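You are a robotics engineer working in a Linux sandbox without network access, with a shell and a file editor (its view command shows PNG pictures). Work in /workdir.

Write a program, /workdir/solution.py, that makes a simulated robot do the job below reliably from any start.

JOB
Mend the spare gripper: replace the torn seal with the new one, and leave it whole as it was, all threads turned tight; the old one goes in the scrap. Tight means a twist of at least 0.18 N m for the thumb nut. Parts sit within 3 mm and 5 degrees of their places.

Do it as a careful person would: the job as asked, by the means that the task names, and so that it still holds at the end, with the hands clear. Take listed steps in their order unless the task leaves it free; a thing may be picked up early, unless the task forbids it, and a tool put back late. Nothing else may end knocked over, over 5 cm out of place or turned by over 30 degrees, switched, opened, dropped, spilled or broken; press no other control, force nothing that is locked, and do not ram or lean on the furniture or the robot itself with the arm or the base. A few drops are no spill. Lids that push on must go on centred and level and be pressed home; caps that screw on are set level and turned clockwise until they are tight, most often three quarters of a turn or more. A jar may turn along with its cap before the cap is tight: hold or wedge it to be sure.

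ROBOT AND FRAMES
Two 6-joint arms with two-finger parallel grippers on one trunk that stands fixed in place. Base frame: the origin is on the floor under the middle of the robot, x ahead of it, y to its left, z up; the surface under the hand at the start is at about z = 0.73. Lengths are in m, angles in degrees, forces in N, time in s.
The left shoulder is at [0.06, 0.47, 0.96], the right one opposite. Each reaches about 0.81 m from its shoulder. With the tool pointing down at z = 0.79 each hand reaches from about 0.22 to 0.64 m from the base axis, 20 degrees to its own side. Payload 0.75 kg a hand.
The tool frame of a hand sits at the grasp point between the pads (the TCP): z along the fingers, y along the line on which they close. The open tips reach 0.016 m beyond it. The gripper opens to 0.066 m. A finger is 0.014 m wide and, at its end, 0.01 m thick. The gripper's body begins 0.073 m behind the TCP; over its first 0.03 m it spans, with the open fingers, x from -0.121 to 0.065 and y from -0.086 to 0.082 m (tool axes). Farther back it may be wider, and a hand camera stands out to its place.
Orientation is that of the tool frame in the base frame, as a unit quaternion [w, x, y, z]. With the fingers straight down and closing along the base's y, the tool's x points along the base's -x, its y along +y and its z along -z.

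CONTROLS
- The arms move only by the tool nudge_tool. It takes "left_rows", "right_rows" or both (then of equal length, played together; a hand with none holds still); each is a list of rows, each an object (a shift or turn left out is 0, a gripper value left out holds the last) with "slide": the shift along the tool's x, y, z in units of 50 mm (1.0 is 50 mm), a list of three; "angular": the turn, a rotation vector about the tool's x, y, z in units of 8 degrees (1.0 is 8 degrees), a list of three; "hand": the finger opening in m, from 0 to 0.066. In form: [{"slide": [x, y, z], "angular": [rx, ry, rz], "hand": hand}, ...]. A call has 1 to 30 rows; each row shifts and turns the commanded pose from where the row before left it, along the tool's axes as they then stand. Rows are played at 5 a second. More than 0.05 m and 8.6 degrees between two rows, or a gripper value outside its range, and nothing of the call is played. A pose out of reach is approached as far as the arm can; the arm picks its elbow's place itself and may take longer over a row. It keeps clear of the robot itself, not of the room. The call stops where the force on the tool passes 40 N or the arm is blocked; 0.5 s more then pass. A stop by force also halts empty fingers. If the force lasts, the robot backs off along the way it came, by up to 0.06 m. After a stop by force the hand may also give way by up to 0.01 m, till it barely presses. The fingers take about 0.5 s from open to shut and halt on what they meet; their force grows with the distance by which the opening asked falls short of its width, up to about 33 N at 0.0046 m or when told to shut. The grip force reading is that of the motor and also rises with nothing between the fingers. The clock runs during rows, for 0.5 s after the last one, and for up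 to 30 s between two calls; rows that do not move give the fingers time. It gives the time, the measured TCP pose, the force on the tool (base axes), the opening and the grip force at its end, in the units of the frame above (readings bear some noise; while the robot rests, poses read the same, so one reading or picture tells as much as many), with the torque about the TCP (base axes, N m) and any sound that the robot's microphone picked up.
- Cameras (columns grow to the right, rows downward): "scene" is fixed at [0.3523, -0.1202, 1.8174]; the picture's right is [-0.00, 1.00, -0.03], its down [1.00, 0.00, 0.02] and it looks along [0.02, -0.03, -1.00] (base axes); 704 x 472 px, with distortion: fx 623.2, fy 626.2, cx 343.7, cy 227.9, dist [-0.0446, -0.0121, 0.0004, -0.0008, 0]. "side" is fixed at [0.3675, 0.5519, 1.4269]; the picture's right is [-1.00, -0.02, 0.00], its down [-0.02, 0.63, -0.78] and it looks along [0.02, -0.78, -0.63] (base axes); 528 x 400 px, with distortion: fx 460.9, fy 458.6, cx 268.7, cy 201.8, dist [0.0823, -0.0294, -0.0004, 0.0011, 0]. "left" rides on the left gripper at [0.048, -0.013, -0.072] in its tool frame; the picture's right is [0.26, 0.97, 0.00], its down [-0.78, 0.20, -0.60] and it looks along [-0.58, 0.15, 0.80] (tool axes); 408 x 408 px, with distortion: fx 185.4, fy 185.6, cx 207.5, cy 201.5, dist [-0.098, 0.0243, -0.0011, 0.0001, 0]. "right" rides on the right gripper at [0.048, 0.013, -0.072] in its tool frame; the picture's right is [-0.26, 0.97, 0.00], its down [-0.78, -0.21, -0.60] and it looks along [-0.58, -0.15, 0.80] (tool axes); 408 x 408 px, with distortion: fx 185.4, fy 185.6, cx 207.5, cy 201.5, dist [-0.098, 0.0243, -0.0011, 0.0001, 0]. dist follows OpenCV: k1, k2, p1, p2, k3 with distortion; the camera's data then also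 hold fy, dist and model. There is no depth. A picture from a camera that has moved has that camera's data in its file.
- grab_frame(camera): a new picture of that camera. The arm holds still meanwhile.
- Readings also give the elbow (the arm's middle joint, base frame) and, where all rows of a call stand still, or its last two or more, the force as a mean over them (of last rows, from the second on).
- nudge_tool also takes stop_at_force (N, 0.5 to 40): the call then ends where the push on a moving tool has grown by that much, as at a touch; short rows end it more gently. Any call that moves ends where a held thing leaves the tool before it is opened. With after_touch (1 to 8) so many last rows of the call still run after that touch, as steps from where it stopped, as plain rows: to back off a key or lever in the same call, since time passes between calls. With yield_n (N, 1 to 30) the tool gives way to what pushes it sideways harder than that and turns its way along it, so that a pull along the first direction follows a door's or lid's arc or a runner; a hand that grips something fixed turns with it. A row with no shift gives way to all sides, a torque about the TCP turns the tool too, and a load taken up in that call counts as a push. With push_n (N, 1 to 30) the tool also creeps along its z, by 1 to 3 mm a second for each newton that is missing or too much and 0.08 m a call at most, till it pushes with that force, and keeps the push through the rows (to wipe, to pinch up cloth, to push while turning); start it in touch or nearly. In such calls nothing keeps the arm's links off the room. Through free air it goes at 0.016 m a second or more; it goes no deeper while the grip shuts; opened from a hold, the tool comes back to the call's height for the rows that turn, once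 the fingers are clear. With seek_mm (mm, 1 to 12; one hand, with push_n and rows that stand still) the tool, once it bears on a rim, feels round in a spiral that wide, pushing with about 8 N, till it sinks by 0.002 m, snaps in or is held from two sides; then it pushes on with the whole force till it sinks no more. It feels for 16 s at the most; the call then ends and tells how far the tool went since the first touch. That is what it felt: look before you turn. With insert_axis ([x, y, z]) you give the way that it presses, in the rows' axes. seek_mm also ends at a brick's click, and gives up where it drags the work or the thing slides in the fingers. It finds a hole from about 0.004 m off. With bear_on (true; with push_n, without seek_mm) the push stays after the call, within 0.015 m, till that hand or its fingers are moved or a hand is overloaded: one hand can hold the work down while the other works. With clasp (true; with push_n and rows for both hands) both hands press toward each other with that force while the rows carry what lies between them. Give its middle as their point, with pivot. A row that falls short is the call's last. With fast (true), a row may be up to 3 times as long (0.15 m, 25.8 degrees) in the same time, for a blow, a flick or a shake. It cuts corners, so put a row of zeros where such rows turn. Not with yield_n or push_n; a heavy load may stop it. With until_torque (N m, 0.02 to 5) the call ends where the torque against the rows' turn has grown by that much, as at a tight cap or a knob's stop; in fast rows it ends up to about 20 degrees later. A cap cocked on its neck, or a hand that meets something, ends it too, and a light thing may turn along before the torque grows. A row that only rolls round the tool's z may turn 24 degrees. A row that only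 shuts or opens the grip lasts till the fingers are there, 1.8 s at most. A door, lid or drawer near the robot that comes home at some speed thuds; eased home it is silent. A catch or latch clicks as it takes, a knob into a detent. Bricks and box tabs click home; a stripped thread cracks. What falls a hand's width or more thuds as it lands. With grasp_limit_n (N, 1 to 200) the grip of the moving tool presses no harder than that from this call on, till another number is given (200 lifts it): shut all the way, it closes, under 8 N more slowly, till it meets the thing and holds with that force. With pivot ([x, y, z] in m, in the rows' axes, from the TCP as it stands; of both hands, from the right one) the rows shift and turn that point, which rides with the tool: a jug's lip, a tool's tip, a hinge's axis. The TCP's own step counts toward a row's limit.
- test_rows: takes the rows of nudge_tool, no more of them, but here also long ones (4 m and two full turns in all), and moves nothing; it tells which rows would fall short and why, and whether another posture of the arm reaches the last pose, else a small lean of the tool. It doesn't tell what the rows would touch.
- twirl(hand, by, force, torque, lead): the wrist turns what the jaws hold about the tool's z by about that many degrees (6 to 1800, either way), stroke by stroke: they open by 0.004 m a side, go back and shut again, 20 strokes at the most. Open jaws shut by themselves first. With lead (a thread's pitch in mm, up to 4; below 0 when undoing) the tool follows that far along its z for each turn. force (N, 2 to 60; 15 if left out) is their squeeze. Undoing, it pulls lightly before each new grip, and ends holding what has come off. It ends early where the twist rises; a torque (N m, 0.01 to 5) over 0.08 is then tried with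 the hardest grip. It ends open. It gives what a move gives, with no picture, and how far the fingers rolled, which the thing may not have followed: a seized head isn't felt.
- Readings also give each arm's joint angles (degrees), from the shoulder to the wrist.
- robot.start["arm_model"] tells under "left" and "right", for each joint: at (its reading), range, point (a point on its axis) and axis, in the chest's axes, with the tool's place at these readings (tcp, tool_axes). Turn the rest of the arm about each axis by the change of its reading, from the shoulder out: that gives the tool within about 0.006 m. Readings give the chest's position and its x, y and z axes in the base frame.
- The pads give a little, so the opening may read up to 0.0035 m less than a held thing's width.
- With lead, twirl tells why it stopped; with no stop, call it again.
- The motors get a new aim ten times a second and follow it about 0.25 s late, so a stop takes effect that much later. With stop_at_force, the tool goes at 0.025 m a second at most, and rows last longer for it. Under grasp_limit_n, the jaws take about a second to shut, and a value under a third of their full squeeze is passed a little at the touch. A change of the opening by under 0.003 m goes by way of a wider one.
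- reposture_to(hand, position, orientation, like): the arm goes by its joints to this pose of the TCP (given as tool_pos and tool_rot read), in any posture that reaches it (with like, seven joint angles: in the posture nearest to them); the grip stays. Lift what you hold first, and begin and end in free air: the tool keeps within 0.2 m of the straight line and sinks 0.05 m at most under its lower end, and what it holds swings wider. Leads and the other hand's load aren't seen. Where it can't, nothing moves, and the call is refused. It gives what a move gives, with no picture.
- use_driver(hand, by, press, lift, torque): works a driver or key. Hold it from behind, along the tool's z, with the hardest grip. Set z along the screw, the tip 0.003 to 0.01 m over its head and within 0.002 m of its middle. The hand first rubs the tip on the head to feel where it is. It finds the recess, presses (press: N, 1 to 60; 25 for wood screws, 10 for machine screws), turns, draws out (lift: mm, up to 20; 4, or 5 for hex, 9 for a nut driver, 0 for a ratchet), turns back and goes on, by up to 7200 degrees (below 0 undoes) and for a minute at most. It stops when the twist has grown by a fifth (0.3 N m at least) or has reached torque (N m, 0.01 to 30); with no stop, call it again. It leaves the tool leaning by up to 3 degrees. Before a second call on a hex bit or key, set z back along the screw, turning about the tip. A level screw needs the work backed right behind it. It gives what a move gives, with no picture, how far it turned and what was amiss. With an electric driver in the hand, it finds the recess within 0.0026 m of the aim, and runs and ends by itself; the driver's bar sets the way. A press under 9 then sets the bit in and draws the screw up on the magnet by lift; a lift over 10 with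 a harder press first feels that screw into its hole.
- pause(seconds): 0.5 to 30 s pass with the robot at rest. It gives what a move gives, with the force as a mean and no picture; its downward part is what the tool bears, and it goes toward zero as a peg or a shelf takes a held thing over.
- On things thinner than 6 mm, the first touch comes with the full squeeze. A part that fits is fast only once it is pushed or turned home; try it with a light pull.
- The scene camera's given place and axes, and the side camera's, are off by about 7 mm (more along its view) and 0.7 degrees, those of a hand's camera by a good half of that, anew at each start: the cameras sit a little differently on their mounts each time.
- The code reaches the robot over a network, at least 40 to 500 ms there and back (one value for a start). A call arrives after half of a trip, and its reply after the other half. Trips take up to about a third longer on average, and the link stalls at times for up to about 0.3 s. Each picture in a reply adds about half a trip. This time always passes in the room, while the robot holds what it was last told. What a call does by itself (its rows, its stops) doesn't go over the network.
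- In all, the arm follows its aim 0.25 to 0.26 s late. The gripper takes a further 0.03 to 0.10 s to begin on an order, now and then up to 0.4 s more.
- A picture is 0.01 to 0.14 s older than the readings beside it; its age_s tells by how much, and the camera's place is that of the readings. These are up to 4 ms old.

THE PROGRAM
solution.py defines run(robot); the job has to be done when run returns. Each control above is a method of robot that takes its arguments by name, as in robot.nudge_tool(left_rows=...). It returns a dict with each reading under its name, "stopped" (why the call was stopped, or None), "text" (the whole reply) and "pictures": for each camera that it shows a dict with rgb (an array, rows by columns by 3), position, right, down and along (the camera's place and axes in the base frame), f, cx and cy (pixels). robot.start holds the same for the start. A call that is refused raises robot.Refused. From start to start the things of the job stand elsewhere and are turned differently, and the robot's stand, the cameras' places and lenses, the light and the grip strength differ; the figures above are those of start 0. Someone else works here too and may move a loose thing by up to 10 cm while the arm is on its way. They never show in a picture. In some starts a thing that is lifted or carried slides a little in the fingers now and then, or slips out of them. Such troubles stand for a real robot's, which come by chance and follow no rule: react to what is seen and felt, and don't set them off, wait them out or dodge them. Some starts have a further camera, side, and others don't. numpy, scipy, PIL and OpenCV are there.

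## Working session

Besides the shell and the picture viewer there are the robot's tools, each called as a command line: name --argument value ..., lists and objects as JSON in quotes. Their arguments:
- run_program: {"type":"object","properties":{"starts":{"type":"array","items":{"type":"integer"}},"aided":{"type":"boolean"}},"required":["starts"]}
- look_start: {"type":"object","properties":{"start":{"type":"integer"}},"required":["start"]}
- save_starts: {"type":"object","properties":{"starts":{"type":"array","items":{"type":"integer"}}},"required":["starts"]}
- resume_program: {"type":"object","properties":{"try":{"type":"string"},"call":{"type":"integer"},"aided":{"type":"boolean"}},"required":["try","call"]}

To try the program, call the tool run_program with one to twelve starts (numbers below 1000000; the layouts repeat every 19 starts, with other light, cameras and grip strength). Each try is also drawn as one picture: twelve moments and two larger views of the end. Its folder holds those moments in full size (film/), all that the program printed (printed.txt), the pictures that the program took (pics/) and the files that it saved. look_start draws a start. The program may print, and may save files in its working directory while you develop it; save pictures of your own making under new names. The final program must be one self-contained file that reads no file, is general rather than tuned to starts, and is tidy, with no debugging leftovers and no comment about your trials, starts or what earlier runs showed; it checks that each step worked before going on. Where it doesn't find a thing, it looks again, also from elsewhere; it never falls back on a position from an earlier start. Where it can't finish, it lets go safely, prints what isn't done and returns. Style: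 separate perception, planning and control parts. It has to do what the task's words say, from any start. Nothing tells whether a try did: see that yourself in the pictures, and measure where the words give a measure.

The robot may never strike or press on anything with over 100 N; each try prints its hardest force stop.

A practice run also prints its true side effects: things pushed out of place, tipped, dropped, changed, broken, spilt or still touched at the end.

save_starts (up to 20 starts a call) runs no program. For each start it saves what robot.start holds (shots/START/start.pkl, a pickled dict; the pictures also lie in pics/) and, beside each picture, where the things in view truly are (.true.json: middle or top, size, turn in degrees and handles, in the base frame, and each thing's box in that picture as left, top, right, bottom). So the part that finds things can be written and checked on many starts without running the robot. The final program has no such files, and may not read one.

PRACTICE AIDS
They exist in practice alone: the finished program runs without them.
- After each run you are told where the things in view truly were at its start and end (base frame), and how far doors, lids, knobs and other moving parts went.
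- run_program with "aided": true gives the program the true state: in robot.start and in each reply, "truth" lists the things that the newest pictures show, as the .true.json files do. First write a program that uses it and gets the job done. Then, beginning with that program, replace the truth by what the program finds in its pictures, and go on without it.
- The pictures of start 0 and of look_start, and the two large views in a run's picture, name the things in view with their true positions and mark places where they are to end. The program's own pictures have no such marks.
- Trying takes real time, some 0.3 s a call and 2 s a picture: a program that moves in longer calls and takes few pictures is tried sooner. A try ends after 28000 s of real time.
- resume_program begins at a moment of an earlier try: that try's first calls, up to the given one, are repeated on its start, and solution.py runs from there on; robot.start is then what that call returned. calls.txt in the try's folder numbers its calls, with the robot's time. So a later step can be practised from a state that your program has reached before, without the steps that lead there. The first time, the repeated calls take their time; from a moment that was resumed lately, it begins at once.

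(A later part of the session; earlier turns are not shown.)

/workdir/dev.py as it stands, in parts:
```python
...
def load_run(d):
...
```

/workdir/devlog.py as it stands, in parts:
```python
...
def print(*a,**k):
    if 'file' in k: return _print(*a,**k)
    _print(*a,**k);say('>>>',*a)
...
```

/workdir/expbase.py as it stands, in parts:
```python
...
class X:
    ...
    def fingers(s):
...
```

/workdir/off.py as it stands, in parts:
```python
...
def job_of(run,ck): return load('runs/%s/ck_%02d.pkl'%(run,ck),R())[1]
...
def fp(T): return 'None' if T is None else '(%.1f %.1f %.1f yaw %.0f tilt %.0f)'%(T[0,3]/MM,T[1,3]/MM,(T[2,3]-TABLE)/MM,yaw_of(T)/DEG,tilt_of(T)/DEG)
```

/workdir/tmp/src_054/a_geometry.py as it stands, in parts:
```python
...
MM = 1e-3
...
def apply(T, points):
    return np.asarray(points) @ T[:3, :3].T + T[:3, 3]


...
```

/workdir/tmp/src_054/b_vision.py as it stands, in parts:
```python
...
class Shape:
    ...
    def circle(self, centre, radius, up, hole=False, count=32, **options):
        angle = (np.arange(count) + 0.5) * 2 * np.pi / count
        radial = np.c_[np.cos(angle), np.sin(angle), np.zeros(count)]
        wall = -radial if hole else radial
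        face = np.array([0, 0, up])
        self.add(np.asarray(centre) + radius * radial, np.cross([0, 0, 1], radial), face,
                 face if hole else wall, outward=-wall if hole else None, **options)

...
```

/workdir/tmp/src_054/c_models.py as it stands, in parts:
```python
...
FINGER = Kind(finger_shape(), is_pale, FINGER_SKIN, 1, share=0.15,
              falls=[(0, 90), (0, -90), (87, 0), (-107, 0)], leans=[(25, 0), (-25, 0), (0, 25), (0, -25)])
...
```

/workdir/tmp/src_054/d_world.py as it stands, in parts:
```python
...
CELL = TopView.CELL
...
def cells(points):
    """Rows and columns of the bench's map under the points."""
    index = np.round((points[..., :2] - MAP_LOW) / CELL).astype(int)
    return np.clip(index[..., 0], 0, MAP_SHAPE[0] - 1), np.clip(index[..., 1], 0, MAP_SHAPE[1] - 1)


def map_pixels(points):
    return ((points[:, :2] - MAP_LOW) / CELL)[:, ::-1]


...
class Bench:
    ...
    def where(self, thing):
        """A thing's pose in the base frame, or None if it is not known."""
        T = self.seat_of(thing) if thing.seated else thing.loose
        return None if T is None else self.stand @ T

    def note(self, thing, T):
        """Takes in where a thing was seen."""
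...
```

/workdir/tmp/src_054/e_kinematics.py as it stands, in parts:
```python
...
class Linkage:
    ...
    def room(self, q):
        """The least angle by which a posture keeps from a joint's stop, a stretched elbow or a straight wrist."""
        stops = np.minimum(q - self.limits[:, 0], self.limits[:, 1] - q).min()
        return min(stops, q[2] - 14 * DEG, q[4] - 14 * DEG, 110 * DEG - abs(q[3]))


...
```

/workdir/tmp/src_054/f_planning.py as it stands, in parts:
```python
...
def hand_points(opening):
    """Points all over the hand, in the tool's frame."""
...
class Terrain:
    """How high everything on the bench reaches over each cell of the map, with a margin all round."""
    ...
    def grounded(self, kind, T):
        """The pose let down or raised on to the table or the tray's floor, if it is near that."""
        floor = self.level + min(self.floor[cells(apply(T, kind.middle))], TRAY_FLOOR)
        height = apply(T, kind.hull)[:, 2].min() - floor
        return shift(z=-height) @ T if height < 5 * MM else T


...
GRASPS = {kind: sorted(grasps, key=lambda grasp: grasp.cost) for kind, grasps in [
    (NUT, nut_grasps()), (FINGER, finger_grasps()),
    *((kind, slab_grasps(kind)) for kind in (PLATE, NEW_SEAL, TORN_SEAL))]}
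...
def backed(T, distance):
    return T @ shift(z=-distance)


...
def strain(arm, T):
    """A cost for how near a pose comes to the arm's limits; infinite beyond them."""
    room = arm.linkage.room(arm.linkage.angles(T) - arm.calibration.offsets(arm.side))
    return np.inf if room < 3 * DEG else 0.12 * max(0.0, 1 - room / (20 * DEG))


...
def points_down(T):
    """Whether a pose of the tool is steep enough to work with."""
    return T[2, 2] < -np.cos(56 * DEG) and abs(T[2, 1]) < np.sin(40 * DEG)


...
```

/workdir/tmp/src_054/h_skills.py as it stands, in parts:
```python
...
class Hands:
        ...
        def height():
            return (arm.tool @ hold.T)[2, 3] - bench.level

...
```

```bash
cd /workdir && sed -n 338,425p runs/054_start12/dev.txt | cut -c1-220; ls runs/054_start12; cat t68.py | head -60
```

```text
 427 1026 CHECKPOINT 10
 427 1026 BRING finger seat
 427 1026  plan right final cost 0.04 from (492.3 -204.5 0.3 yaw 1 tilt 0) tool (492.3 -207.5 53.3 yaw 91 lean 0) to (362.6 -105.8 132.3 yaw -0 tilt 0) tool (362.6 -108.8 185.3 yaw 90 lean 0) 0.0s
 428 1031   went right (492.1 -204.7 124.8 yaw 92 lean 0) miss [-0.17  2.77  1.45] F [ 2.3  1.  -0.1]
 429 1031   search p53 scrap tray () None   0.0s
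 429 1031   locate p53 finger None m0.01/n145 expected (492.3 -204.5 0.3 yaw 1 tilt 0) true-bel [ 46.71 -43.07 -26.59] tilt 87
 429 1031 >>> trying again: the finger is not where it was
 430 1036   went right (493.3 -204.3 202.0 yaw -0 lean 0) miss [1.02 0.15 1.64] F [4.2 2.4 0.6]
 431 1036   search p54 finger (False,) (536.5 -210.1 13.2 yaw 6 tilt 86) m0.85/n141 m0.66/n184 m0.53/n195 true-bel [ 0.93  0.3  -1.48] tilt 87 1.7s
 431 1036  plan NONE 0.0s
 431 1036  push NONE 0.9s
 431 1036 >>> trying again: there is no way to take the finger
 432 1041   went right (536.3 -210.6 200.3 yaw -0 lean 0) miss [-0.17 -0.53 -0.03] F [-5.3 -2.9 -2.2]
 433 1041   search p55 finger (True,) (538.1 -209.7 14.0 yaw 9 tilt 87) m0.96/n124 m0.59/n194 m0.74/n124 true-bel [ 0.11 -0.02 -1.96] tilt 87 3.0s
 433 1041  plan NONE 0.0s
 433 1041  push right rake (538.1 -209.7 14.0 yaw 9 tilt 87) (517.3 -191.8 87.9 yaw -90 lean 10) (517.3 -215.8 87.9 yaw -90 lean 10) 1.3s
 434 1051   went right (337.0 -496.7 125.1 yaw 30 lean 0) miss [2.19 0.15 0.22] F [ 3.6  0.3 -0.5]
 435 1051   search p56 scrap tray () (464.0 -402.1 -6.5 yaw -2 tilt 0) m0.98/n81 m0.97/n79 m0.40/n104 true-bel [-10.    -0.88   6.53] tilt 0 0.1s
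 435 1051   locate p56 finger (332.7 -500.4 0.3 yaw 120 tilt 0) m0.85/n138 [-2.1 -3.4 0.0 | 0.0 0.0 0.2] true-bel [ 0.05 -1.28 -0.59] tilt 0
 437 1055   settle True 1 miss [-0.6 -0.5 -1.3 | -0.1 -0.3 0.4]
 439 1059   grip 0.0 tool (339.0 -497.2 77.7 yaw 30 lean 0) part  F [ 3.5 -0.3  0.6] w 18.9
 440 1065   went right (510.8 -192.7 133.6 yaw -90 lean 10) miss [ 1.29 -0.89  1.41] F [ 1.   0.8 -0.8]
 441 1065   locate p57 finger None m0.72/n10 expected (538.1 -209.7 14.0 yaw 9 tilt 87) true-bel [ 0.11 -0.02 -1.96] tilt 87
 441 1065   hold p57 True m0.84/n103 [-0.7 0.3 -0.7 | -0.3 0.6 -0.1] true-bel [ 0.73  2.39 -0.34] tilt 10
 445 1081   went right (335.8 -496.3 92.4 yaw 30 lean 1) miss [ 0.18  0.14 -0.01] F [-0.6 -0.4 -0.9]
 447 1085   let go (329.4 -500.9 -0.3 yaw 120 tilt 0) F [-1.   0.3  9.9]
 448 1086   grip 29.5 tool (336.8 -497.3 77.6 yaw 30 lean 0) part  F [-1.4 -0.2  1.4] w 29.9
 450 1090   locate p58 finger (330.0 -499.8 0.3 yaw 121 tilt 0) m0.78/n139 [0.5 -1.0 0.7 | 0.0 0.0 0.6] true-bel [-0.23 -0.9  -0.59] tilt 0
 451 1095   went right (364.2 -131.3 269.6 yaw 0 lean 0) miss [ 1.64 -1.02 -0.78] F [2.9 2.6 2.2]
 452 1095   search p59 finger (True,) None m0.45/n162 m0.65/n99 m0.48/n106  3.0s
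 453 1102   went right (537.3 -233.3 201.4 yaw -90 lean 0) miss [-0.77  0.45  1.08] F [-2.2 -0.4 -0.9]
 454 1102   search p60 finger (True,) (535.8 -218.5 12.4 yaw 2 tilt 84) m0.96/n135 m0.72/n135 m0.71/n172 true-bel [ 1.22 -0.31 -2.06] tilt 87 4.6s
 454 1102  plan NONE 0.0s
 454 1102  push NONE 0.8s
 454 1102 >>> trying again: there is no way to take the finger
 455 1113   went right (426.1 -218.5 199.0 yaw -0 lean 0) miss [ 0.33 -0.02 -1.36] F [ 1.4  0.3 -1.3]
 456 1113   search p61 finger (True,) (536.5 -219.4 12.9 yaw 3 tilt 86) m0.71/n201 m0.71/n172 m0.74/n143 true-bel [ 1.34  0.67 -1.29] tilt 87 4.9s
 456 1113  plan NONE 0.0s
 456 1113  push NONE 0.7s
 456 1113 >>> trying again: there is no way to take the finger
 457 1122   went right (592.3 -314.3 201.0 yaw -0 lean 0) miss [0.81 0.39 0.62] F [ 2.2  0.  -1.4]
 458 1122   search p62 scrap tray () (452.0 -402.3 0.1 yaw -1 tilt 0) m0.99/n71 m0.99/n71 m0.86/n49 true-bel [ 1.98 -0.72 -0.12] tilt 0 0.1s
 458 1122   search p62 finger (True,) (536.3 -217.6 14.1 yaw -1 tilt 88) m0.94/n145 m0.67/n222 m0.80/n124 true-bel [ 0.16 -1.13 -0.96] tilt 87 4.4s
 458 1122  plan NONE 0.0s
 458 1122  push NONE 0.8s
 458 1122 >>> trying again: there is no way to take the finger
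 459 1130   went right (480.6 -312.4 200.2 yaw 0 lean 0) miss [-0.72  0.53 -0.11] F [-0.1  0.9 -1.1]
 460 1130   search p63 scrap tray () (453.7 -402.5 -0.3 yaw -1 tilt 0) m0.96/n164 m0.96/n164 m0.59/n98 true-bel [ 0.29 -0.49  0.29] tilt 0 0.3s
 460 1130   search p63 finger (True,) (406.4 -195.1 0.3 yaw -180 tilt 0) m0.68/n157 m0.53/n187 m0.56/n178 true-bel [131.65 -64.31 -26.59] tilt 87 4.6s
 460 1130  plan right  cost 0.94 from (406.4 -195.1 3.8 yaw -180 tilt 0) tool (411.5 -191.1 57.6 yaw -180 lean 28) to (478.5 -250.0 0.3 yaw 90 tilt 0) tool (482.5 -255.2 54.1 yaw 90 lean 28) 0.3s
 462 1144   went right (444.9 -191.6 119.6 yaw -180 lean 28) miss [ 0.5  -0.51  0.29] F [2.9 1.5 0.1]
 463 1144   locate p64 finger None m0.26/n182 expected (406.4 -195.1 0.3 yaw -180 tilt 0) true-bel [131.65 -64.31 -26.59] tilt 87
 463 1144 >>> trying again: the finger is not where it was
 465 1152   went right (222.3 -193.9 279.7 yaw 0 lean 0) miss [-0.68  1.25 -0.59] F [ 0.4  1.3 -0.7]
 466 1152   search p65 finger (True,) None m0.61/n152 m0.64/n117 m0.66/n107  3.8s
 467 1160   went right (431.6 -90.9 281.4 yaw 45 lean 0) miss [-0.7  -0.65  1.1 ] F [-5.2 -5.9 -3.1]
 468 1160   search p66 finger (True,) (400.8 -140.5 13.0 yaw 174 tilt 77) m0.79/n127 m0.51/n193 m0.51/n152 true-bel [ 136.02 -156.14   -7.09] tilt 87 5.6s
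 468 1160  plan NONE 0.0s
 468 1160  push right rake (400.8 -140.5 13.0 yaw 174 tilt 77) (415.5 -165.5 113.3 yaw -0 lean 0) (415.5 -6.5 113.3 yaw -0 lean 0) 1.7s
 469 1172   went right (337.4 -497.8 124.9 yaw 31 lean 0) miss [ 1.39 -1.54  0.02] F [ 0.   0.4 -0.4]
 470 1172   search p67 scrap tray () (463.5 -402.0 -6.2 yaw -2 tilt 0) m0.96/n85 m0.96/n84 m0.39/n110 true-bel [-9.52 -0.96  6.25] tilt 0 0.1s
 470 1172   locate p67 finger (329.8 -500.0 0.3 yaw 121 tilt 0) m0.86/n138 [0.0 0.2 0.0 | 0.0 0.0 0.6] true-bel [-0.01 -0.8  -0.59] tilt 0
 473 1179   grip 0.0 tool (336.2 -496.1 78.1 yaw 31 lean 0) part  F [0.5 0.2 0.1] w 18.9
 474 1185   went right (414.7 -165.8 159.3 yaw 0 lean 0) miss [-0.87 -0.25  0.97] F [-1.7 -1.1 -0.9]
 475 1185   locate p68 finger (404.9 -138.2 13.2 yaw 173 tilt 77) m0.79/n38 [-4.0 -0.6 2.4 | -0.0 -0.1 -1.2] true-bel [  2.8  -65.44  99.64] tilt 0
 475 1185   hold p68 True m0.63/n101 [-0.3 -2.3 -2.0 | -1.5 0.1 -0.0] true-bel [-0.84  0.96  1.23] tilt 0
 480 1208   went right (334.1 -495.3 94.0 yaw 30 lean 2) miss [-2.13  0.6   0.02] F [ 0.   0.4 -0.3]
 482 1212   let go (331.0 -500.3 -1.5 yaw 120 tilt 0) F [-2.6  0.7  8.7]
 483 1213   grip 29.5 tool (336.9 -496.7 78.2 yaw 30 lean 1) part  F [-1.4 -0.1  1.5] w 30.0
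 485 1216   locate p69 finger (328.0 -500.9 0.3 yaw 120 tilt 0) m0.88/n136 [1.0 2.7 1.8 | 0.0 0.0 -0.0] true-bel [-0.22 -0.87 -0.59] tilt 0
 486 1221   went right (488.6 -185.2 281.5 yaw 11 lean 0) miss [-1.19  1.02  1.19] F [-2.3 -2.2 -2.5]
 487 1221   search p70 finger (True,) (539.2 -217.6 15.2 yaw 12 tilt 86) m0.91/n120 m0.54/n215 m0.52/n178 true-bel [ 0.28 -1.22 -3.81] tilt 87 5.9s
 487 1221  plan NONE 0.0s
 487 1221  push NONE 0.8s
 487 1221 >>> trying again: there is no way to take the finger
 488 1232   went right (430.1 -409.7 279.4 yaw -0 lean 0) miss [ 0.87 -1.57 -0.93] F [1.8 0.9 0.8]
 489 1232   search p71 scrap tray () (454.3 -401.4 -0.2 yaw -1 tilt 0) m0.98/n157 m0.98/n157 m0.44/n130 true-bel [-0.25 -1.56  0.18] tilt 0 0.2s
 489 1232   search p71 finger (True,) None m0.62/n156 m0.56/n178 m0.53/n184  5.2s
 490 1241   went right (560.7 -289.5 285.3 yaw 20 lean 0) miss [-0.95 -0.62  4.94] F [2.2 0.  1.1]
 491 1241   search p72 scrap tray () (454.6 -402.2 -0.6 yaw -1 tilt 0) m0.97/n88 m0.97/n88 m0.73/n66 true-bel [-0.62 -0.84  0.65] tilt 0 0.2s
 491 1241   search p72 finger (True,) None m0.61/n169 m0.69/n136 m0.63/n130  4.3s
 492 1249   went right (468.6 -176.9 146.7 yaw 75 lean 0) miss [-1.3   0.65 -3.64] F [ 0.6  0.2 -0.1]
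 493 1249   search p73 scrap tray () None   0.0s
 493 1249   search p73 finger (True,) (537.6 -218.6 12.8 yaw 3 tilt 87) m0.91/n134 m0.52/n221 m0.48/n161 true-bel [-0.25 -0.09 -0.53] tilt 87 4.2s
 493 1249  plan NONE 0.0s
 493 1249  push NONE 0.9s
 493 1249 >>> trying again: there is no way to take the finger
 494 1257   went right (467.6 -177.4 150.1 yaw 75 lean 0) miss [-0.76  1.22 -0.25] F [-4.4 -2.9 -2.3]
calls.txt
ck_00.pkl
ck_01.pkl
ck_02.pkl
ck_03.pkl
ck_04.pkl
ck_05.pkl
ck_06.pkl
ck_07.pkl
ck_08.pkl
ck_09.pkl
ck_10.pkl
dev.txt
film
film.png
log.pkl
pics
printed.txt
solution.py
from t67 import *
with Pool(2) as P:
    for s in P.imap(case,[(r,'nut',k,seed) for r in ('053_start21','053_start2') for k in (1,2) for seed in range(4)]): print(s,flush=True)
```

```bash
cd /workdir && sed -n 1,180p src/f_planning.py; cat src/f_rake.py
```

```text
# ----------------------------------------------------------------------------
# Planning: grasps, places and routes that keep clear of everything
# ----------------------------------------------------------------------------

SIDE = 0.62                                              # the arms keep within this far of the robot's middle
PLATFORM = box(0.2, 0.8, 0, 0.885, (-0.007, 0))
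BOUNDS = [PLATFORM, *(box(1, 0.2, 0, 2, (0, side * (SIDE + 0.2))) for side in (1, -1))]
WRIST = np.concatenate([
    lattice(mm(*range(-45, 41, 12)), mm(*range(-88, 89, 11)), mm(-69)),
    lattice(mm(*range(-125, -45, 11)), mm(*range(-30, 31, 12)), mm(-69)),
    lattice(mm(46, 58, 70), mm(*range(-30, 31, 12)), mm(-62)),
    lattice(mm(-125, 70), mm(-30, -10, 10, 30), mm(-85, -105, -125)),
    lattice(mm(-45, -15, 15, 40), mm(-88, 88), mm(-85, -105)),
    lattice(mm(-45, 0, 45), mm(-45, 0, 45), mm(-140, -170, -200, -230))])


@lru_cache(64)
def hand_points(opening):
    """Points all over the hand, in the tool's frame."""
    jaws = []
    for z in np.arange(16, -70, -7):
        low, high, thick = (np.interp(-z, [-16, 15, 33, 60], values)
                            for values in ([-7, -13, -19, -28], [8, 14.5, 18, 22], [10, 15, 24, 36]))
        across = opening / 2 + np.linspace(0, thick, 3) * MM
        jaws.append(lattice(np.linspace(low, high, 3) * MM, np.r_[across, -across], [z * MM]))
    return np.concatenate([*jaws, WRIST])


def thing_points(kind):
    """Points all over the box round a thing, in its own frame."""
    low, high = kind.hull.min(0), kind.hull.max(0)
    return lattice(*(np.linspace(a, b, 2 + int((b - a) / (11 * MM))) for a, b in zip(low, high)))


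def loaded_points(arm, opening):
    """Points all over a hand and what it holds, in the tool's frame."""
    load = [apply(arm.held.T, thing_points(arm.held.thing.kind))] if arm.held else []
    return np.concatenate([hand_points(opening), *load])


class Terrain:
    """How high everything on the bench reaches over each cell of the map, with a margin all round."""

    def __init__(self, bench, without=None, margin=3.5 * MM):
        self.level, self.tray = bench.level, bench.where(bench.tray)
        low, raised = np.zeros((2, *MAP_SHAPE), np.float32)
        if self.tray is not None:
            paint(low, map_pixels(apply(self.tray, TRAY_BOTTOM)), TRAY_FLOOR, 0)
        for corners in sorted([*BOUNDS, *bench.solids(without)], key=lambda corners: corners[:, 2].max()):
            paint(raised if corners[:, 2].min() > self.level + BODY_UNDER - MM else low, map_pixels(corners),
                  corners[:, 2].max() - self.level + 0.75 * margin, margin)
        self.floor, self.roof = np.maximum(bench.strange, low), BODY_UNDER - margin
        self.height = np.maximum(self.floor, raised)
        self.empty, self.airy = (cv2.distanceTransform(np.uint8(free), cv2.DIST_L2, 5) * CELL
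                                 for free in (bench.bare & (self.height == 0), self.height < 70 * MM))

    def clearance(self, T, points):
        points = apply(T, points)
        return (points[:, 2] - self.level - self.height[cells(points)]).min()

    def room(self, T, points):
        """Like clearance, but the points may also lie under the spare gripper's body."""
        points = apply(T, points)
        z, where = points[:, 2] - self.level, cells(points)
        return np.maximum(z - self.height[where], np.minimum(z - self.floor[where], self.roof - z)).min()

    def pinches_tray(self, T, grasp):
        """Whether a wall of the tray would come between a jaw and what it closes on."""
        if self.tray is None:
            return False
        ways = np.outer((1, -1), (grasp.opening / 2, grasp.width / 2 - 8 * MM)).ravel()
        tips, corner = apply(inv(self.tray) @ T, lattice([0], ways, [TIP_REACH])), TRAY.hull.max(0)
        inside = np.all(np.abs(tips[:, :2]) < corner[:2], 1)
        return tips[:, 2].min() < corner[2] + 3 * MM and np.any(inside[::2] != inside[1::2])

    def grounded(self, kind, T):
        """The pose let down or raised on to the table or the tray's floor, if it is near that."""
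        floor = self.level + min(self.floor[cells(apply(T, kind.middle))], TRAY_FLOOR)
        height = apply(T, kind.hull)[:, 2].min() - floor
        return shift(z=-height) @ T if height < 5 * MM else T


class Grasp:
    """A pose of the tool in a thing's frame. It may be taken `spare` less deep; `ready` ones suit the seat. A thing
    that is taken askew may turn in the jaws, till it is as narrow as `least`."""

    def __init__(self, centre, closing, approach, lean, depth, spare, width, cost, ready, least=None):
        approach = rot(np.array(closing) * lean * DEG) @ approach
        self.T = pose(centre + (depth - TIP_REACH) * approach, np.c_[np.cross(closing, approach), closing, approach])
        self.spare, self.width, self.least, self.cost, self.ready = spare, width, least or width, cost, ready
        self.opening, self.release = min(OPEN, width + 20 * MM), min(OPEN, width + 10 * MM)


DOWN = (0, 0, -1)
LEANS = (0, 12, 20, 28, 35, 42, 49, 55, 66, 78, 90, 102, 114, 125, 131, 138, 145, 152, 166, 180)


def lean_cost(lean):
    """Askew grasps cost more, and most of all those that cannot stand a thing upright or tip an upturned one over."""
    return 0.08 * (lean > 0) + 0.001 * min(lean, 50) + 0.15 * (55 < lean < 125 or lean > 145)


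def slab_grasps(kind):
    width, thick = np.ptp(kind.hull, axis=0)[[0, 2]]
    return [Grasp(mm(0, along, 0), (side, 0, 0), DOWN, lean, depth, depth + thick - 5 * MM, width,
                  0.004 * abs(along) + 0.005 * abs(lean) - 8 * depth, abs(along) <= 20 and abs(lean) <= 20)
            for along in (0, 10, -10, 20, -20, 35, -35, 50, -50, 64, -64) for lean in range(-50, 51, 10)
            for depth in (mm(3.5) if kind is PLATE else mm(3.5, 9)) for side in (1, -1)]


def nut_grasps():
    """By the rim or, on one that lies on its side, any way round. Some lean away from a wall and keep off it."""
    grasps = [Grasp(mm(0, off, 10), (side, 0, 0), DOWN, -side * lean, *mm(5.5, 6.5, 24.5),
                    lean_cost(lean) + 0.07 * off, lean == 0)
              for off, leans in ((0, LEANS), (4, (12, 20, 28, 152, 166))) for lean in leans for side in (1, -1)
              if lean or side > 0]
    for yaw, side in product(np.arange(0, 360, 15) * DEG, (0, 1, -1)):
        across, _, closing = rot((0, yaw, 0)).T
        cost = 0.45 + 0.3 * abs(np.sin(2 * yaw)) + 0.1 * abs(side)
        grasps.append(Grasp(mm(0, 0, 8.5) - side * 6 * MM * across, closing, (0, -1, 0), 18 * side, *mm(6.5, 3),
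                            np.ptp(NUT.hull @ closing), cost, False, NUT_HIGH))
    return grasps


def finger_grasps():
    """By the blade or the socket, across the finger's width or its thickness."""
    grasps = []
    for side in (1, -1):
        wide, thin = (side, 0, 0), (0, side, 0)
        for lean in [way * lean for lean in LEANS for way in (1, -1) if lean or way > 0]:
            best = mm(0, -3, 45), wide, 8, 19.5, 0.25 * (side > 0 and lean == 0), lean == 0
            for centre, closing, depth, width, cost, ready in (
                    best, (mm(0, -6, 62), wide, 6, 19.5, 0.3, False), (mm(0, -4, 44), thin, 5, 16, 0.4, False),
                    (mm(0, 0, 18), wide, 5, 25.5, 0.3, False), (mm(0, 0, 18), thin, 5, 24, 0.3, False)):
                grasps.append(Grasp(centre, closing, DOWN, lean, depth * MM, 6.5 * MM, width * MM,
                                    cost + lean_cost(abs(lean)), ready))
    return grasps


GRASPS = {kind: sorted(grasps, key=lambda grasp: grasp.cost) for kind, grasps in [
    (NUT, nut_grasps()), (FINGER, finger_grasps()),
    *((kind, slab_grasps(kind)) for kind in (PLATE, NEW_SEAL, TORN_SEAL))]}


class Hold:
    """How a hand holds a thing, or is going to: T is the thing's pose in the tool's frame."""

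    def __init__(self, thing, grasp, T):
        self.thing, self.grasp, self.T = thing, grasp, T


class Plan:
    """Which arm takes the thing from its place with the tool where, and at which pose it lets it go."""

    def __init__(self, arm, hold, place, tool, goal, cost):
        self.arm, self.hold, self.place, self.tool, self.goal, self.cost = arm, hold, place, tool, goal, cost
        self.final = False


def backed(T, distance):
    return T @ shift(z=-distance)


def hover_height(hold):
    """How far back from a grasp the finger tips are clear of the thing."""
    return min(TIP_REACH - apply(hold.T, hold.thing.kind.hull)[:, 2].min() + 30 * MM, 70 * MM)


def strain(arm, T):
    """A cost for how near a pose comes to the arm's limits; infinite beyond them."""
    room = arm.linkage.room(arm.linkage.angles(T) - arm.calibration.offsets(arm.side))
    return np.inf if room < 3 * DEG else 0.12 * max(0.0, 1 - room / (20 * DEG))


def forearm_clear(arm, T, terrain):
    elbow, wrist = arm.linkage.chain(arm.linkage.angles(T))[1][2:4]
    girth = mm(0, 0, -45) + lattice(mm(-35, 0, 35), mm(-35, 0, 35), [0])
    return terrain.clearance(np.eye(4), (np.linspace(elbow, wrist, 14)[:, None] + girth).reshape(-1, 3)) > 0


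# ----------------------------------------------------------------------------
# Planning: pushing a thing out of a nook in which the hand cannot take it
# ----------------------------------------------------------------------------

RAKE_GRASPS = [Grasp(mm(0, -7, 68), (side, 0, 0), DOWN, 0, 6 * MM, 0, 19.5 * MM, 0, False) for side in (1, -1)]
PRONGS, RUN_UP, STEP_IN = 12 * MM, 9 * MM, 45 * MM       # the jaws' opening; the ways to the thing and down behind it
SLIDES = np.arange(0.015, 0.26, 0.015)


def attitudes(leans, stride):
    """Turns of the tool that lean it so far any way round, at yaws a stride apart; each with its lean."""
    return [(lean, turn(*lean * DEG * rot((0, 0, bearing * DEG))[:, 0]) @ turn(z=yaw * DEG) @ FLIP)
            for lean in leans for bearing in range(0, 360 if lean else 1, 45) for yaw in range(0, 360, stride)]


STANCES = sorted(((0.004 * lean + 0.04 * abs(stance[0, 1]) + 10 * abs(aside) + 12 * height, stance, aside, height)
                  for lean, stance in attitudes((0, 10, 20, 32), 90) for aside in mm(0, 8, -8)
                  for height in mm(4.5, 8.5, 35)), key=lambda stance: stance[0])


class Pusher:
    """An arm's bare jaws or, with the plan that takes it by its tip, a loose finger that reaches deeper."""

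    def __init__(self, arm, rake=None):
        self.arm, self.rake, self.cost = arm, rake, 0.3 if rake else 0.0
        self.opening, self.press = None if rake else PRONGS, 0.0
        self.points = hand_points(rake.hold.grasp.width if rake else PRONGS)
        if rake:
            self.points = np.r_[self.points, apply(rake.hold.T, thing_points(FINGER))]

    def fits(self, T, terrain):
        return terrain.room(T, self.points) > 0 and strain(self.arm, T) < 0.1

    def gets_away(self, T, terrain):
        above = backed(T, STEP_IN)
        return (terrain.clearance(above, self.points) > 0 and strain(self.arm, above) < 0.1 and
                self.fits(backed(T, STEP_IN / 2), terrain) and forearm_clear(self.arm, T, terrain))

    def starts(self, points, way, terrain):
        """Poses of the tool with which it stands right behind the points, as (cost, pose), the cheapest first."""
        lowest = points[:, 2].min()
        ground = lowest if lowest > terrain.level + BODY_UNDER else terrain.level
        frame = upright((*points.mean(0)[:2], ground), np.arctan2(way[1], way[0]))
        rear, top = apply(inv(frame), points)[:, 0].min(), points[:, 2].max() - ground
        for cost, stance, aside, height in STANCES:
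            turned = apply(stance, self.points)
            above = turned[:, 2] - turned[:, 2].min()
            pushing = above < top - height
            if height < top - 4 * MM and np.all(self.points[pushing, 2] > WRIST[:, 2].max()):
                T = frame @ shift(rear - RUN_UP - turned[pushing, 0].max(), aside - turned[above < 6 * MM, 1].mean(),
                                  height - turned[:, 2].min()) @ stance
                if self.fits(T, terrain) and self.gets_away(T, terrain):
                    yield self.cost + cost, T


class Claw(Pusher):
    """An arm's shut jaws, whose tips bear on a slot or a hole of a slab at this place to drag it off a wall."""

    def __init__(self, arm, place, terrain):
        super().__init__(arm)
        self.cost, self.opening, self.press, self.points, self.poses = 0.1, 0.0, 2 * MM, hand_points(0), []
        for lean, stance in attitudes((0, 12, 22, 32, 42, 50), 30):
            tips = apply(stance, self.points[self.points[:, 2] > 0])
            tips = tips[tips[:, 2] < tips[:, 2].min() + 4 * MM]
            for along in (SLOT_Y, -SLOT_Y, STUD_Y, -STUD_Y):
                T = shift(*apply(place, (0, along, 7.5 * MM)) - (*tips.mean(0)[:2], tips[:, 2].min())) @ stance
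                if self.fits(T, terrain) and self.gets_away(T, terrain):
                    self.poses.append((self.cost + 0.003 * lean + abs(along), T))

    def starts(self, points, way, terrain):
        return sorted(self.poses, key=lambda start: start[0])


def openness(arms, point, terrain):
    """The share of the ways round in which a hand could stand upright on the table at a point."""
    poses = [upright((*point[:2], terrain.level + 25 * MM), yaw * DEG) @ FLIP for yaw in range(0, 360, 30)]
    return np.mean([terrain.clearance(T, hand_points(OPEN)) > 0 and min(strain(arm, T) for arm in arms) < 0.06
                    for T in poses])


def slides(bench, arms, thing, terrain):
    """The directions in which a thing can slide, each with the merits of where it gets to, step by step.
    A slab that leans on something is best pushed off it."""
    kind, base, tight = thing.kind, bench.height_of(thing), Terrain(bench, thing, 0.0)
    barriers = np.where(bench.inland, tight.height if base > BODY_UNDER else tight.floor, np.inf) + bench.level
    place, core = bench.where(thing), thing_points(kind)
    core = apply(place, core - np.clip(core - kind.middle, -4 * MM, 4 * MM))
    core = core[barriers[cells(core)] < core[:, 2] + 3 * MM]
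    downhill = kind.slab * np.sign(place[2, 2]) * place[:3, 2]

    def free(move):
        swept = core + np.linspace(0, 1, 2 + int(np.linalg.norm(move) / (3 * MM)))[:, None, None] * move
        return np.all(barriers[cells(swept)] < core[:, 2] + 3 * MM)

    def merit(way, length):
        end = apply(place, kind.middle) + length * way
        out = min(np.linalg.norm((end - bench.stand[:3, 3])[:2]), 0.15)
        room = np.sqrt(openness(arms, end, terrain)) + 3 * out + 8 * min(terrain.empty[cells(end)], 25 * MM)
        room += 10 * min(end[0] - PLATFORM[:, 0].max(), 0.1)
        return room + 30 * min(length, 0.045) * (way @ downhill) - 1.2 * length - (length < 0.025)

    for angle in np.arange(0, 360, 15) * DEG:
        way = rot((0, 0, angle))[:, 0]
        merits = [merit(way, length) for length in takewhile(lambda length: free(length * way), SLIDES)]
        if len(merits) > 1:
            yield way, merits


def plan_push(bench, arms, thing):
    """What to push a thing with, and the tool's poses where the stroke starts and ends; or None."""
    before, after, pushers = Terrain(bench), Terrain(bench, thing), [Pusher(arm) for arm in arms]
    for finger, arm in product(bench.fingers, arms):
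        if finger is not thing and finger.loose is not None:
            place, terrain = bench.where(finger), Terrain(bench, finger)
            pushers += [Pusher(arm, Plan(arm, hold, place, T, place, cost))
                        for cost, T, hold in islice(feasible_grasps(arm, finger, place, terrain, RAKE_GRASPS), 1)]
    pushers += [Claw(arm, bench.where(thing), after) for arm in arms if thing.kind.slab]
    points = apply(bench.where(thing), thing_points(thing.kind))

    @lru_cache(None)
    def still_stuck(*move):
        T = shift(*move) @ bench.where(thing)
        T = shift(z=bench.ground(apply(T, thing.kind.middle), thing) - bench.level - bench.height_of(thing)) @ T
        return not any(any(feasible_grasps(arm, thing, T, after, GRASPS[thing.kind])) for arm in arms)

    best, bound = None, -np.inf
    ways = sorted(slides(bench, arms, thing, after), key=lambda slide: -max(slide[1]))
    for (way, merits), pusher in product(ways, pushers):
        for cost, start in pusher.starts(points, way, before) if max(merits) - pusher.cost > bound else ():
            if max(merits) - cost <= bound:
                break
            for length, merit in zip(SLIDES, merits):
                end = shift(*(length + RUN_UP) * way) @ start
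                if not pusher.fits(end, after):
                    break
                if merit - cost > bound and pusher.gets_away(end, after):
                    worth = merit - cost - 0.6 * still_stuck(*length * way)
                    if worth > bound:
                        best, bound = (pusher, start, end), worth
    return best
```

```bash
cd /workdir && cat t67.py | head -70; cat src/d_world.py; cat off.py | head -40
```

```text
from dev import *
import time
from multiprocessing import Pool
class R: pass
def case(args):
    run,what,k,seed=args
    Thing.found_again=False
    job=load('/workdir/runs/%s/ck_%s.pkl'%(run,'08' if what=='nut' else '10'),R())[1]
    b=job.bench;th=b.nuts[0] if what=='nut' else b.fingers[0];kind=th.kind
    rng=np.random.default_rng(seed);ter=Terrain(b,th)
    while True:
        p=b.stand[:3,3]+np.r_[rng.normal(0,.11,2),0]
        T=tidied(kind,shift(*p)@turn(z=rng.uniform(0,6.3))@kind.rests[k])
        if ter.empty[cells(apply(T,thing_points(kind)))].min()>.02 and any(any(feasible_grasps(a,th,T,ter,GRASPS[kind])) for a in job.arms): break
    b.note(th,T);th.tried=[];out=[];t=time.time()
    for n in range(6):
        pl=plan_move(b,job.arms,th,'seat')
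        if pl is None: out.append('NONE');break
        if pl.final: out.append('ok');break
        rest=max(range(len(kind.rests)),key=lambda j:kind.rests[j][2,:3]@pl.goal[2,:3])
        G=pl.goal;R0=kind.rests[rest]
        w=np.cross(G[:3,:3]@R0[2,:3],(0,0,1));G=pose(G[:3,3],rot(w/(np.linalg.norm(w)+1e-9)*np.arcsin(min(1,np.linalg.norm(w))))@G[:3,:3])
        G=shift(*(apply(pl.goal,kind.middle)-apply(G,kind.middle))[:2],b.level-apply(G,kind.hull)[:,2].min())@G
        b.note(th,tidied(kind,G));out.append('%s%d'%(pl.arm.side[0],rest))
    else: out.append('LOOP')
    return '%s %s %d at %s: %s %.0fs'%(run,what,k,np.round((p-b.stand[:3,3])[:2]*1e3),' '.join(out),time.time()-t)
if __name__=='__main__':
    runs=['053_start0','053_start2','053_start18']+['047_start%d'%s for s in range(138,150)]+['046_start%d'%s for s in (107,112,129,136,137,16,3,115,117,118,119,120)]
    seen={};
    for r in runs: seen.setdefault(int(r.split('start')[1])%19,r)
    print(sorted(seen))
    what=sys.argv[1];ks=eval(sys.argv[2])
    with Pool(2) as P:
        for s in P.imap(case,[(r,what,k,1000*int(sys.argv[3])+10*l+i) for l,r in sorted(seen.items()) for i,k in enumerate(ks)]): print(s,flush=True)


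# ----------------------------------------------------------------------------
# Perception: what lies where on the bench
# ----------------------------------------------------------------------------

CELL = TopView.CELL
MAP_LOW, MAP_HIGH = np.array([0.1, -0.8]), np.array([0.8, 0.8])
MAP_SHAPE = tuple(np.ceil((MAP_HIGH - MAP_LOW) / CELL - 1e-6).astype(int))


def cells(points):
    """Rows and columns of the bench's map under the points."""
    index = np.round((points[..., :2] - MAP_LOW) / CELL).astype(int)
    return np.clip(index[..., 0], 0, MAP_SHAPE[0] - 1), np.clip(index[..., 1], 0, MAP_SHAPE[1] - 1)


def map_pixels(points):
    return ((points[:, :2] - MAP_LOW) / CELL)[:, ::-1]


def paint(image, pixels, value, margin):
    """Fills the hull of the pixels, grown by the margin."""
    angles = np.arange(8) * np.pi / 4
    grown = np.clip(pixels, -3000, 3000)[:, None] + margin / CELL * np.c_[np.cos(angles), np.sin(angles)]
    cv2.fillConvexPoly(image, cv2.convexHull(np.round(16 * grown.reshape(-1, 2)).astype(np.int32)), value, shift=4)


def covers(corners, point):
    """Whether a convex piece, seen from above, covers a point."""
    return cv2.pointPolygonTest(cv2.convexHull(np.float32(corners[:, :2])), tuple(point[:2]), False) >= 0


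class Thing:
    """A loose thing or a part of the spare gripper. `loose` is its pose in the spare gripper's frame, if it is
    known to lie off its seat."""

    def __init__(self, name, kind, seat=None, seated=False):
        self.name, self.kind, self.seat = name, kind, seat
        self.seated = self.fast = seated
        self.turned = NUT_THREAD * (kind is NUT)
        self.loose = self.last_seen = self.spot = None
        self.tried, self.found_again = [], False


class Bench:
    """The spare gripper, the loose things and the bare table between them."""

    def __init__(self, calibration):
        self.calibration = calibration
        ends = (1, -1)
        self.fingers = [Thing("finger", FINGER, upright((0, end * FINGER_Y, PLATE_TOP + MM), (end < 0) * np.pi), True)
                        for end in ends]
        self.nuts = [Thing("thumb nut", NUT, shift(0, end * STUD_Y, PLATE_TOP), True) for end in ends]
        self.plate = Thing("cover plate", PLATE, shift(z=BODY_TOP + SEAL_THICK), True)
        self.torn = Thing("torn seal", TORN_SEAL, shift(z=BODY_TOP), True)
        self.seal = Thing("new seal", NEW_SEAL, shift(z=BODY_TOP))
        self.tray = Thing("scrap tray", TRAY)
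        self.things = [*self.fingers, *self.nuts, self.plate, self.torn, self.seal, self.tray]
        self.block = None
        self.seen, self.plain, self.bare, self.inland = np.zeros((4, *MAP_SHAPE), bool)
        self.strange, self.spare_margins = np.zeros(MAP_SHAPE, np.float32), 2

    @property
    def stand(self):
        return self.calibration.stand()

    @property
    def level(self):
        return self.stand[2, 3]

    def seat_of(self, thing):
        """Where a part sits on the spare gripper; a nut that is not screwed down sits on the stud's tip."""
        return shift(z=NUT_TRAVEL * (thing.kind is NUT and not thing.fast)) @ thing.seat

    def where(self, thing):
        """A thing's pose in the base frame, or None if it is not known."""
        T = self.seat_of(thing) if thing.seated else thing.loose
        return None if T is None else self.stand @ T

    def note(self, thing, T):
        """Takes in where a thing was seen."""
        thing.seated = thing.seat is not None and self.sits(thing, T)
        T = shift(z=self.level - T[2, 3]) @ T if thing is self.tray else T
        thing.loose, thing.last_seen = None if thing.seated else inv(self.stand) @ T, T[:3, 3]
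        thing.fast &= thing.seated
        if thing is self.seal and tilt_of(T) < 3 * DEG and abs(T[2, 3] - self.level - BLOCK_HIGH) < 6 * MM:
            self.block = upright((*thing.loose[:2, 3], 0), yaw_of(thing.loose))

    def lose(self, thing, near):
        thing.seated = thing.fast = False
        thing.loose, thing.last_seen, thing.turned = None, near, 0.0

    def sits(self, thing, T):
        """Whether a part at this pose is on its seat."""
        off, kind = inv(self.stand @ self.seat_of(thing)) @ T, thing.kind
        miss = min(np.linalg.norm(apply(off @ alike, kind.hull) - kind.hull, axis=1).max() for alike in kind.alike)
        return miss < (5 if kind.slab else 8) * MM

    def taken(self, thing, T):
        """Whether a pose is that of the thing's twin, or lies deep in something that is not part of the job."""
        middle = apply(T, thing.kind.middle)
        twins = [self.where(other) for other in self.things if other.kind is thing.kind and other is not thing]
        return self.strange[cells(middle)] > 0.06 or any(
            np.linalg.norm(apply(twin, thing.kind.middle) - middle) < 18 * MM for twin in twins if twin is not None)

    def ground(self, point, without):
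        """The level of whatever lies next under a point."""
        tray = [] if self.tray.loose is None else [apply(self.where(self.tray), TRAY_BOTTOM)]
        return max([self.level] + [corners[:, 2].max() for corners in self.solids(without) + tray
                                   if corners[:, 2].max() < point[2] and covers(corners, point)])

    def height_of(self, thing):
        """How far a thing's lowest point is over the table."""
        return apply(self.where(thing), thing.kind.hull)[:, 2].min() - self.level

    def in_tray(self, thing):
        """The share of a thing's corners that lie within the tray's walls."""
        corners = apply(inv(self.where(self.tray)) @ self.where(thing), thing.kind.hull)
        return np.mean(np.all(np.abs(corners[:, :2]) < TRAY.hull.max(0)[:2] + 2 * MM, 1))

    def assembly(self, without=None):
        """The shape of the spare gripper as it is now."""
        shape = Shape().include(STAND)
        for thing in self.things:
            if thing.seated and thing is not without:
                shape.include(thing.kind.shape, self.seat_of(thing))
        return shape.done()

    def solids(self, without=None):
        """The corners, in the base frame, of each convex piece of what is known to stand on the table."""
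        placed = [(self.stand, STAND.corners), (None if self.block is None else self.stand @ self.block, BLOCK)]
        placed += [(self.where(thing), thing.kind.body) for thing in self.things if thing is not without]
        return [apply(T, corners) for T, body in placed if T is not None for corners in body]

    def outlines(self):
        return [*self.solids(), apply(self.where(self.tray), TRAY.hull)]

    def add_view(self, top):
        """Notes where a picture shows the bare table, and where it shows something that is not known."""
        light, colour = top.lab[..., 0], np.hypot(top.lab[..., 1], top.lab[..., 2])
        steep = np.sqrt(np.sum(top.dx ** 2 + top.dy ** 2, 2))
        near = top.valid & (top.grain < 4.5 * MM)
        known = np.zeros(MAP_SHAPE, np.uint8)
        for corners in self.outlines():
            paint(known, top.project(apply(inv(top.camera), corners)), 1, 12 * MM)
        robot = cv2.dilate(cv2.morphologyEx(np.uint8(light < 36), cv2.MORPH_OPEN, disc(3)), disc(5))
        plain = cv2.erode(np.uint8(near & (light > 40) & (colour < 9) & (steep < 1.6)), disc(2))
        _, labels, stats, _ = cv2.connectedComponentsWithStats(cv2.morphologyEx(plain, cv2.MORPH_OPEN, disc(7)))
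        wide = stats[:, cv2.CC_STAT_AREA] * CELL ** 2 > 0.09 ** 2
        self.plain |= cv2.dilate(np.uint8(wide[labels] & (labels > 0)), disc(2)) > 0
        self.seen |= cv2.erode(np.uint8(near), disc(3)).astype(bool) & (known == 0) & (robot == 0)
        labels = cv2.connectedComponents(np.uint8(self.plain | (known > 0)))[1]
        self.bare |= self.plain & (labels == np.bincount(labels[self.plain], minlength=1).argmax())

    def chart(self, tops):
        """Maps the table. Right beside the known things it is taken to be bare, though they hide or shade it."""
        for top in tops:
            self.add_view(top)
        self.strange = self.strange_heights()
        inland, beside = np.zeros((2, *MAP_SHAPE), np.uint8)
        if self.bare.any():
            paint(inland, np.argwhere(self.bare)[::7, ::-1], 1, 0)
        for corners in self.outlines():
            paint(beside, map_pixels(corners), 1, 35 * MM)
        self.inland = cv2.erode(inland, disc(15 * MM / CELL)) > 0
        self.bare |= self.inland & (beside > 0) & (self.strange == 0)

    def shun(self, point):
        """Nothing is to be put down near this point any more."""
        near = np.zeros(MAP_SHAPE, np.uint8)
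        paint(near, map_pixels(point[None]), 1, 20 * MM)
        self.bare &= near == 0

    def pare(self):
        """Gives up some of the margin by which the strange things were at first taken to be larger than they look."""
        if self.spare_margins:
            self.strange = np.maximum(0.96 * self.strange - 12 * MM, 0)
            self.spare_margins -= 1

    def strange_heights(self):
        """Heights for whatever else covers the table, taken to rise steeply from where the bare table ends."""
        strange = cv2.morphologyEx(np.uint8(self.seen & ~self.bare), cv2.MORPH_OPEN, disc(8))
        strange = cv2.morphologyEx(strange, cv2.MORPH_CLOSE, disc(25)) & ~self.bare
        depth = cv2.distanceTransform(cv2.dilate(strange, disc(3)), cv2.DIST_L2, 5)
        large = cv2.morphologyEx(strange, cv2.MORPH_OPEN, np.ones((35, 35), np.uint8))
        run = np.cumsum(large, 0, np.float32)
        behind = run - np.maximum.accumulate(np.where(large, 0, run), 0)
        return np.minimum(2.2 * CELL * np.maximum(depth, behind), 0.28)
"""offline views of a logged run"""
from dev import *
import glob,re,sys
class R: Refused=Exception
class Fixed(View):
    camera=None
def job_of(run,ck): return load('runs/%s/ck_%02d.pkl'%(run,ck),R())[1]
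_logs={}
def view_of(run,job,p):
    log=_logs.setdefault(run,None) or _logs.__setitem__(run,load_run('runs/'+run)) or _logs[run]
    f=[list(r['pictures'].values())[0]['file'] for n,k,r in log if n=='grab_frame'][p-1]
    kw=[k for n,k,r in log if n in('locate','search','hold','stand') and k['pic']==p][0]
    arm=[a for a in job.arms if a.side==kw['side']][0];arm.reply={**arm.reply,arm.side+'_gripper_width':kw['width']};arm.held=None
    d=json.load(open(f+'.json'));d['rgb']=cv2.imread(f+'.png')[:,:,::-1]
    v=Fixed(arm,d);v.camera=kw['camera'];return v
def fp(T): return 'None' if T is None else '(%.1f %.1f %.1f yaw %.0f tilt %.0f)'%(T[0,3]/MM,T[1,3]/MM,(T[2,3]-TABLE)/MM,yaw_of(T)/DEG,tilt_of(T)/DEG)
```

```bash
cd /workdir && ls runs/054_start12/pics | sed -n '95,125p'
```

```text
314_right.json
314_right.png
325_right.json
325_right.png
327_right.json
327_right.png
400_right.json
400_right.png
402_right.json
402_right.png
407_right.json
407_right.png
413_right.json
413_right.png
416_right.json
416_right.png
478_right.json
478_right.png
480_right.json
480_right.png
482_right.json
482_right.png
484_right.json
484_right.png
486_right.json
486_right.png
492_right.json
492_right.png
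502_right.json
502_right.png
504_right.json
```

```bash
cd /workdir && cat > t71.py <<'E'
from off import *
job=job_of('054_start12',10);b=job.bench;th=b.fingers[0]
print([(t.name,t.seated,fp(b.where(t))) for t in b.things])
# lying pose from the log
log=load_run('runs/054_start12')
T=[k['T'] for n,k,r in log if n=='search' and k['pic']==55 and k['T'] is not None and k['name']=='finger'][0]
b.note(th,T);ter=Terrain(b,th)
img=cv2.applyColorMap(np.uint8(np.clip(ter.height/0.2*255,0,255)),cv2.COLORMAP_JET)
img[b.bare&(ter.height==0)]=(255,255,255)
for p in map_pixels(apply(T,FINGER.hull)): cv2.circle(img,tuple(int(x) for x in p),1,(0,0,0),-1)
cv2.imwrite('tmp/m71.png',img[:,:img.shape[1]*2//3])
print(img.shape,CELL)
from collections import Counter
for arm in job.arms:
    c=Counter()
    place=ter.grounded(FINGER,T)
    for g in GRASPS[FINGER]:
        Tt=place@g.T
        if not points_down(Tt): c['up']+=1;continue
        pts=hand_points(g.opening)
        short=max(0.0,1.5*MM-ter.room(Tt,pts))/-Tt[2,2]
        if short>g.spare:
            P=apply(Tt,pts);z=P[:,2]-ter.level-ter.height[cells(P)];j=z.argmin()
            c['short']+=1
            if arm is job.arms[0] and Tt[2,2]<-.9: print('short %.0f'%(short/MM),np.round(P[j]/MM),np.round(pts[j]/MM),ter.height[cells(P[j])])
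            continue
        if max(strain(arm,Tt),strain(arm,backed(Tt,45*MM)))==np.inf: c['strain']+=1;continue
        c['other']+=1
    print(arm.side,c)
E
python3 t71.py; grep -n "grab_frame" runs/054_start12/calls.txt | sed -n 53,56p
```

```text
[('finger', np.False_, '(492.3 -204.5 0.3 yaw 1 tilt 0)'), ('finger', np.False_, '(328.7 -500.3 0.3 yaw 120 tilt 0)'), ('thumb nut', np.True_, '(362.7 -67.2 131.3 yaw -0 tilt 0)'), ('thumb nut', np.True_, '(362.5 -193.2 131.3 yaw -0 tilt 0)'), ('cover plate', np.True_, '(362.6 -130.2 122.3 yaw -0 tilt 0)'), ('torn seal', np.False_, '(456.1 -396.0 4.4 yaw -1 tilt 0)'), ('new seal', np.True_, '(362.6 -130.2 112.3 yaw -0 tilt 0)'), ('scrap tray', False, '(450.2 -400.0 0.3 yaw -1 tilt 0)')]
(350, 800, 3) 0.002
short 84 [ 619. -311.  820.] [-33.  88. -69.] 0.16534251
short 70 [ 617. -297.  830.] [-33.  88. -69.] 0.16694044
short 76 [ 615. -221.  834.] [ 27.  88. -69.] 0.17711732
short 84 [ 616. -218.  829.] [ 15.  88. -69.] 0.17718281
short 83 [ 620. -316.  817.] [ 39. -88. -69.] 0.16284741
short 71 [ 617. -291.  831.] [ 27. -88. -69.] 0.16860385
short 73 [ 615. -227.  834.] [-21. -88. -69.] 0.17462222
short 84 [ 616. -189.  821.] [-45. -88. -69.] 0.169632
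short 78 [ 621. -340.  815.] [-45.  88. -69.] 0.15606281
short 86 [ 618. -285.  824.] [-33.  88. -69.] 0.17193066
short 66 [ 617. -303.  832.] [-21.  88. -69.] 0.16444533
short 69 [ 617. -282.  833.] [-45.  88. -69.] 0.16853838
short 75 [ 615. -226.  833.] [ 39.  88. -69.] 0.17545393
short 70 [ 571. -219.  748.] [ 8. 33. 16.] 0.085021034
short 88 [ 616. -211.  823.] [ 39.  88. -69.] 0.1746877
short 76 [ 615. -167.  827.] [ 39.  88. -69.] 0.16790311
short 77 [ 619. -323.  822.] [ 27. -88. -69.] 0.1611185
short 86 [ 618. -290.  822.] [ 39. -88. -69.] 0.16943555
short 67 [ 617. -297.  833.] [ 15. -88. -69.] 0.16694044
short 69 [ 571. -219.  749.] [ -7. -33.  16.] 0.085021034
short 78 [ 615. -220.  833.] [-45. -88. -69.] 0.17794904
short 70 [ 571. -220.  748.] [ -7. -33.  16.] 0.085021034
short 89 [ 616. -217.  824.] [-33. -88. -69.] 0.17718281
short 80 [ 615. -161.  825.] [-45. -88. -69.] 0.16956651
right Counter({'up': 318, 'short': 72})
left Counter({'up': 318, 'short': 72})
429:429 1031.2 s grab_frame
431:431 1036.1 s grab_frame
433:433 1041.6 s grab_frame
435:435 1050.9 s grab_frame
```

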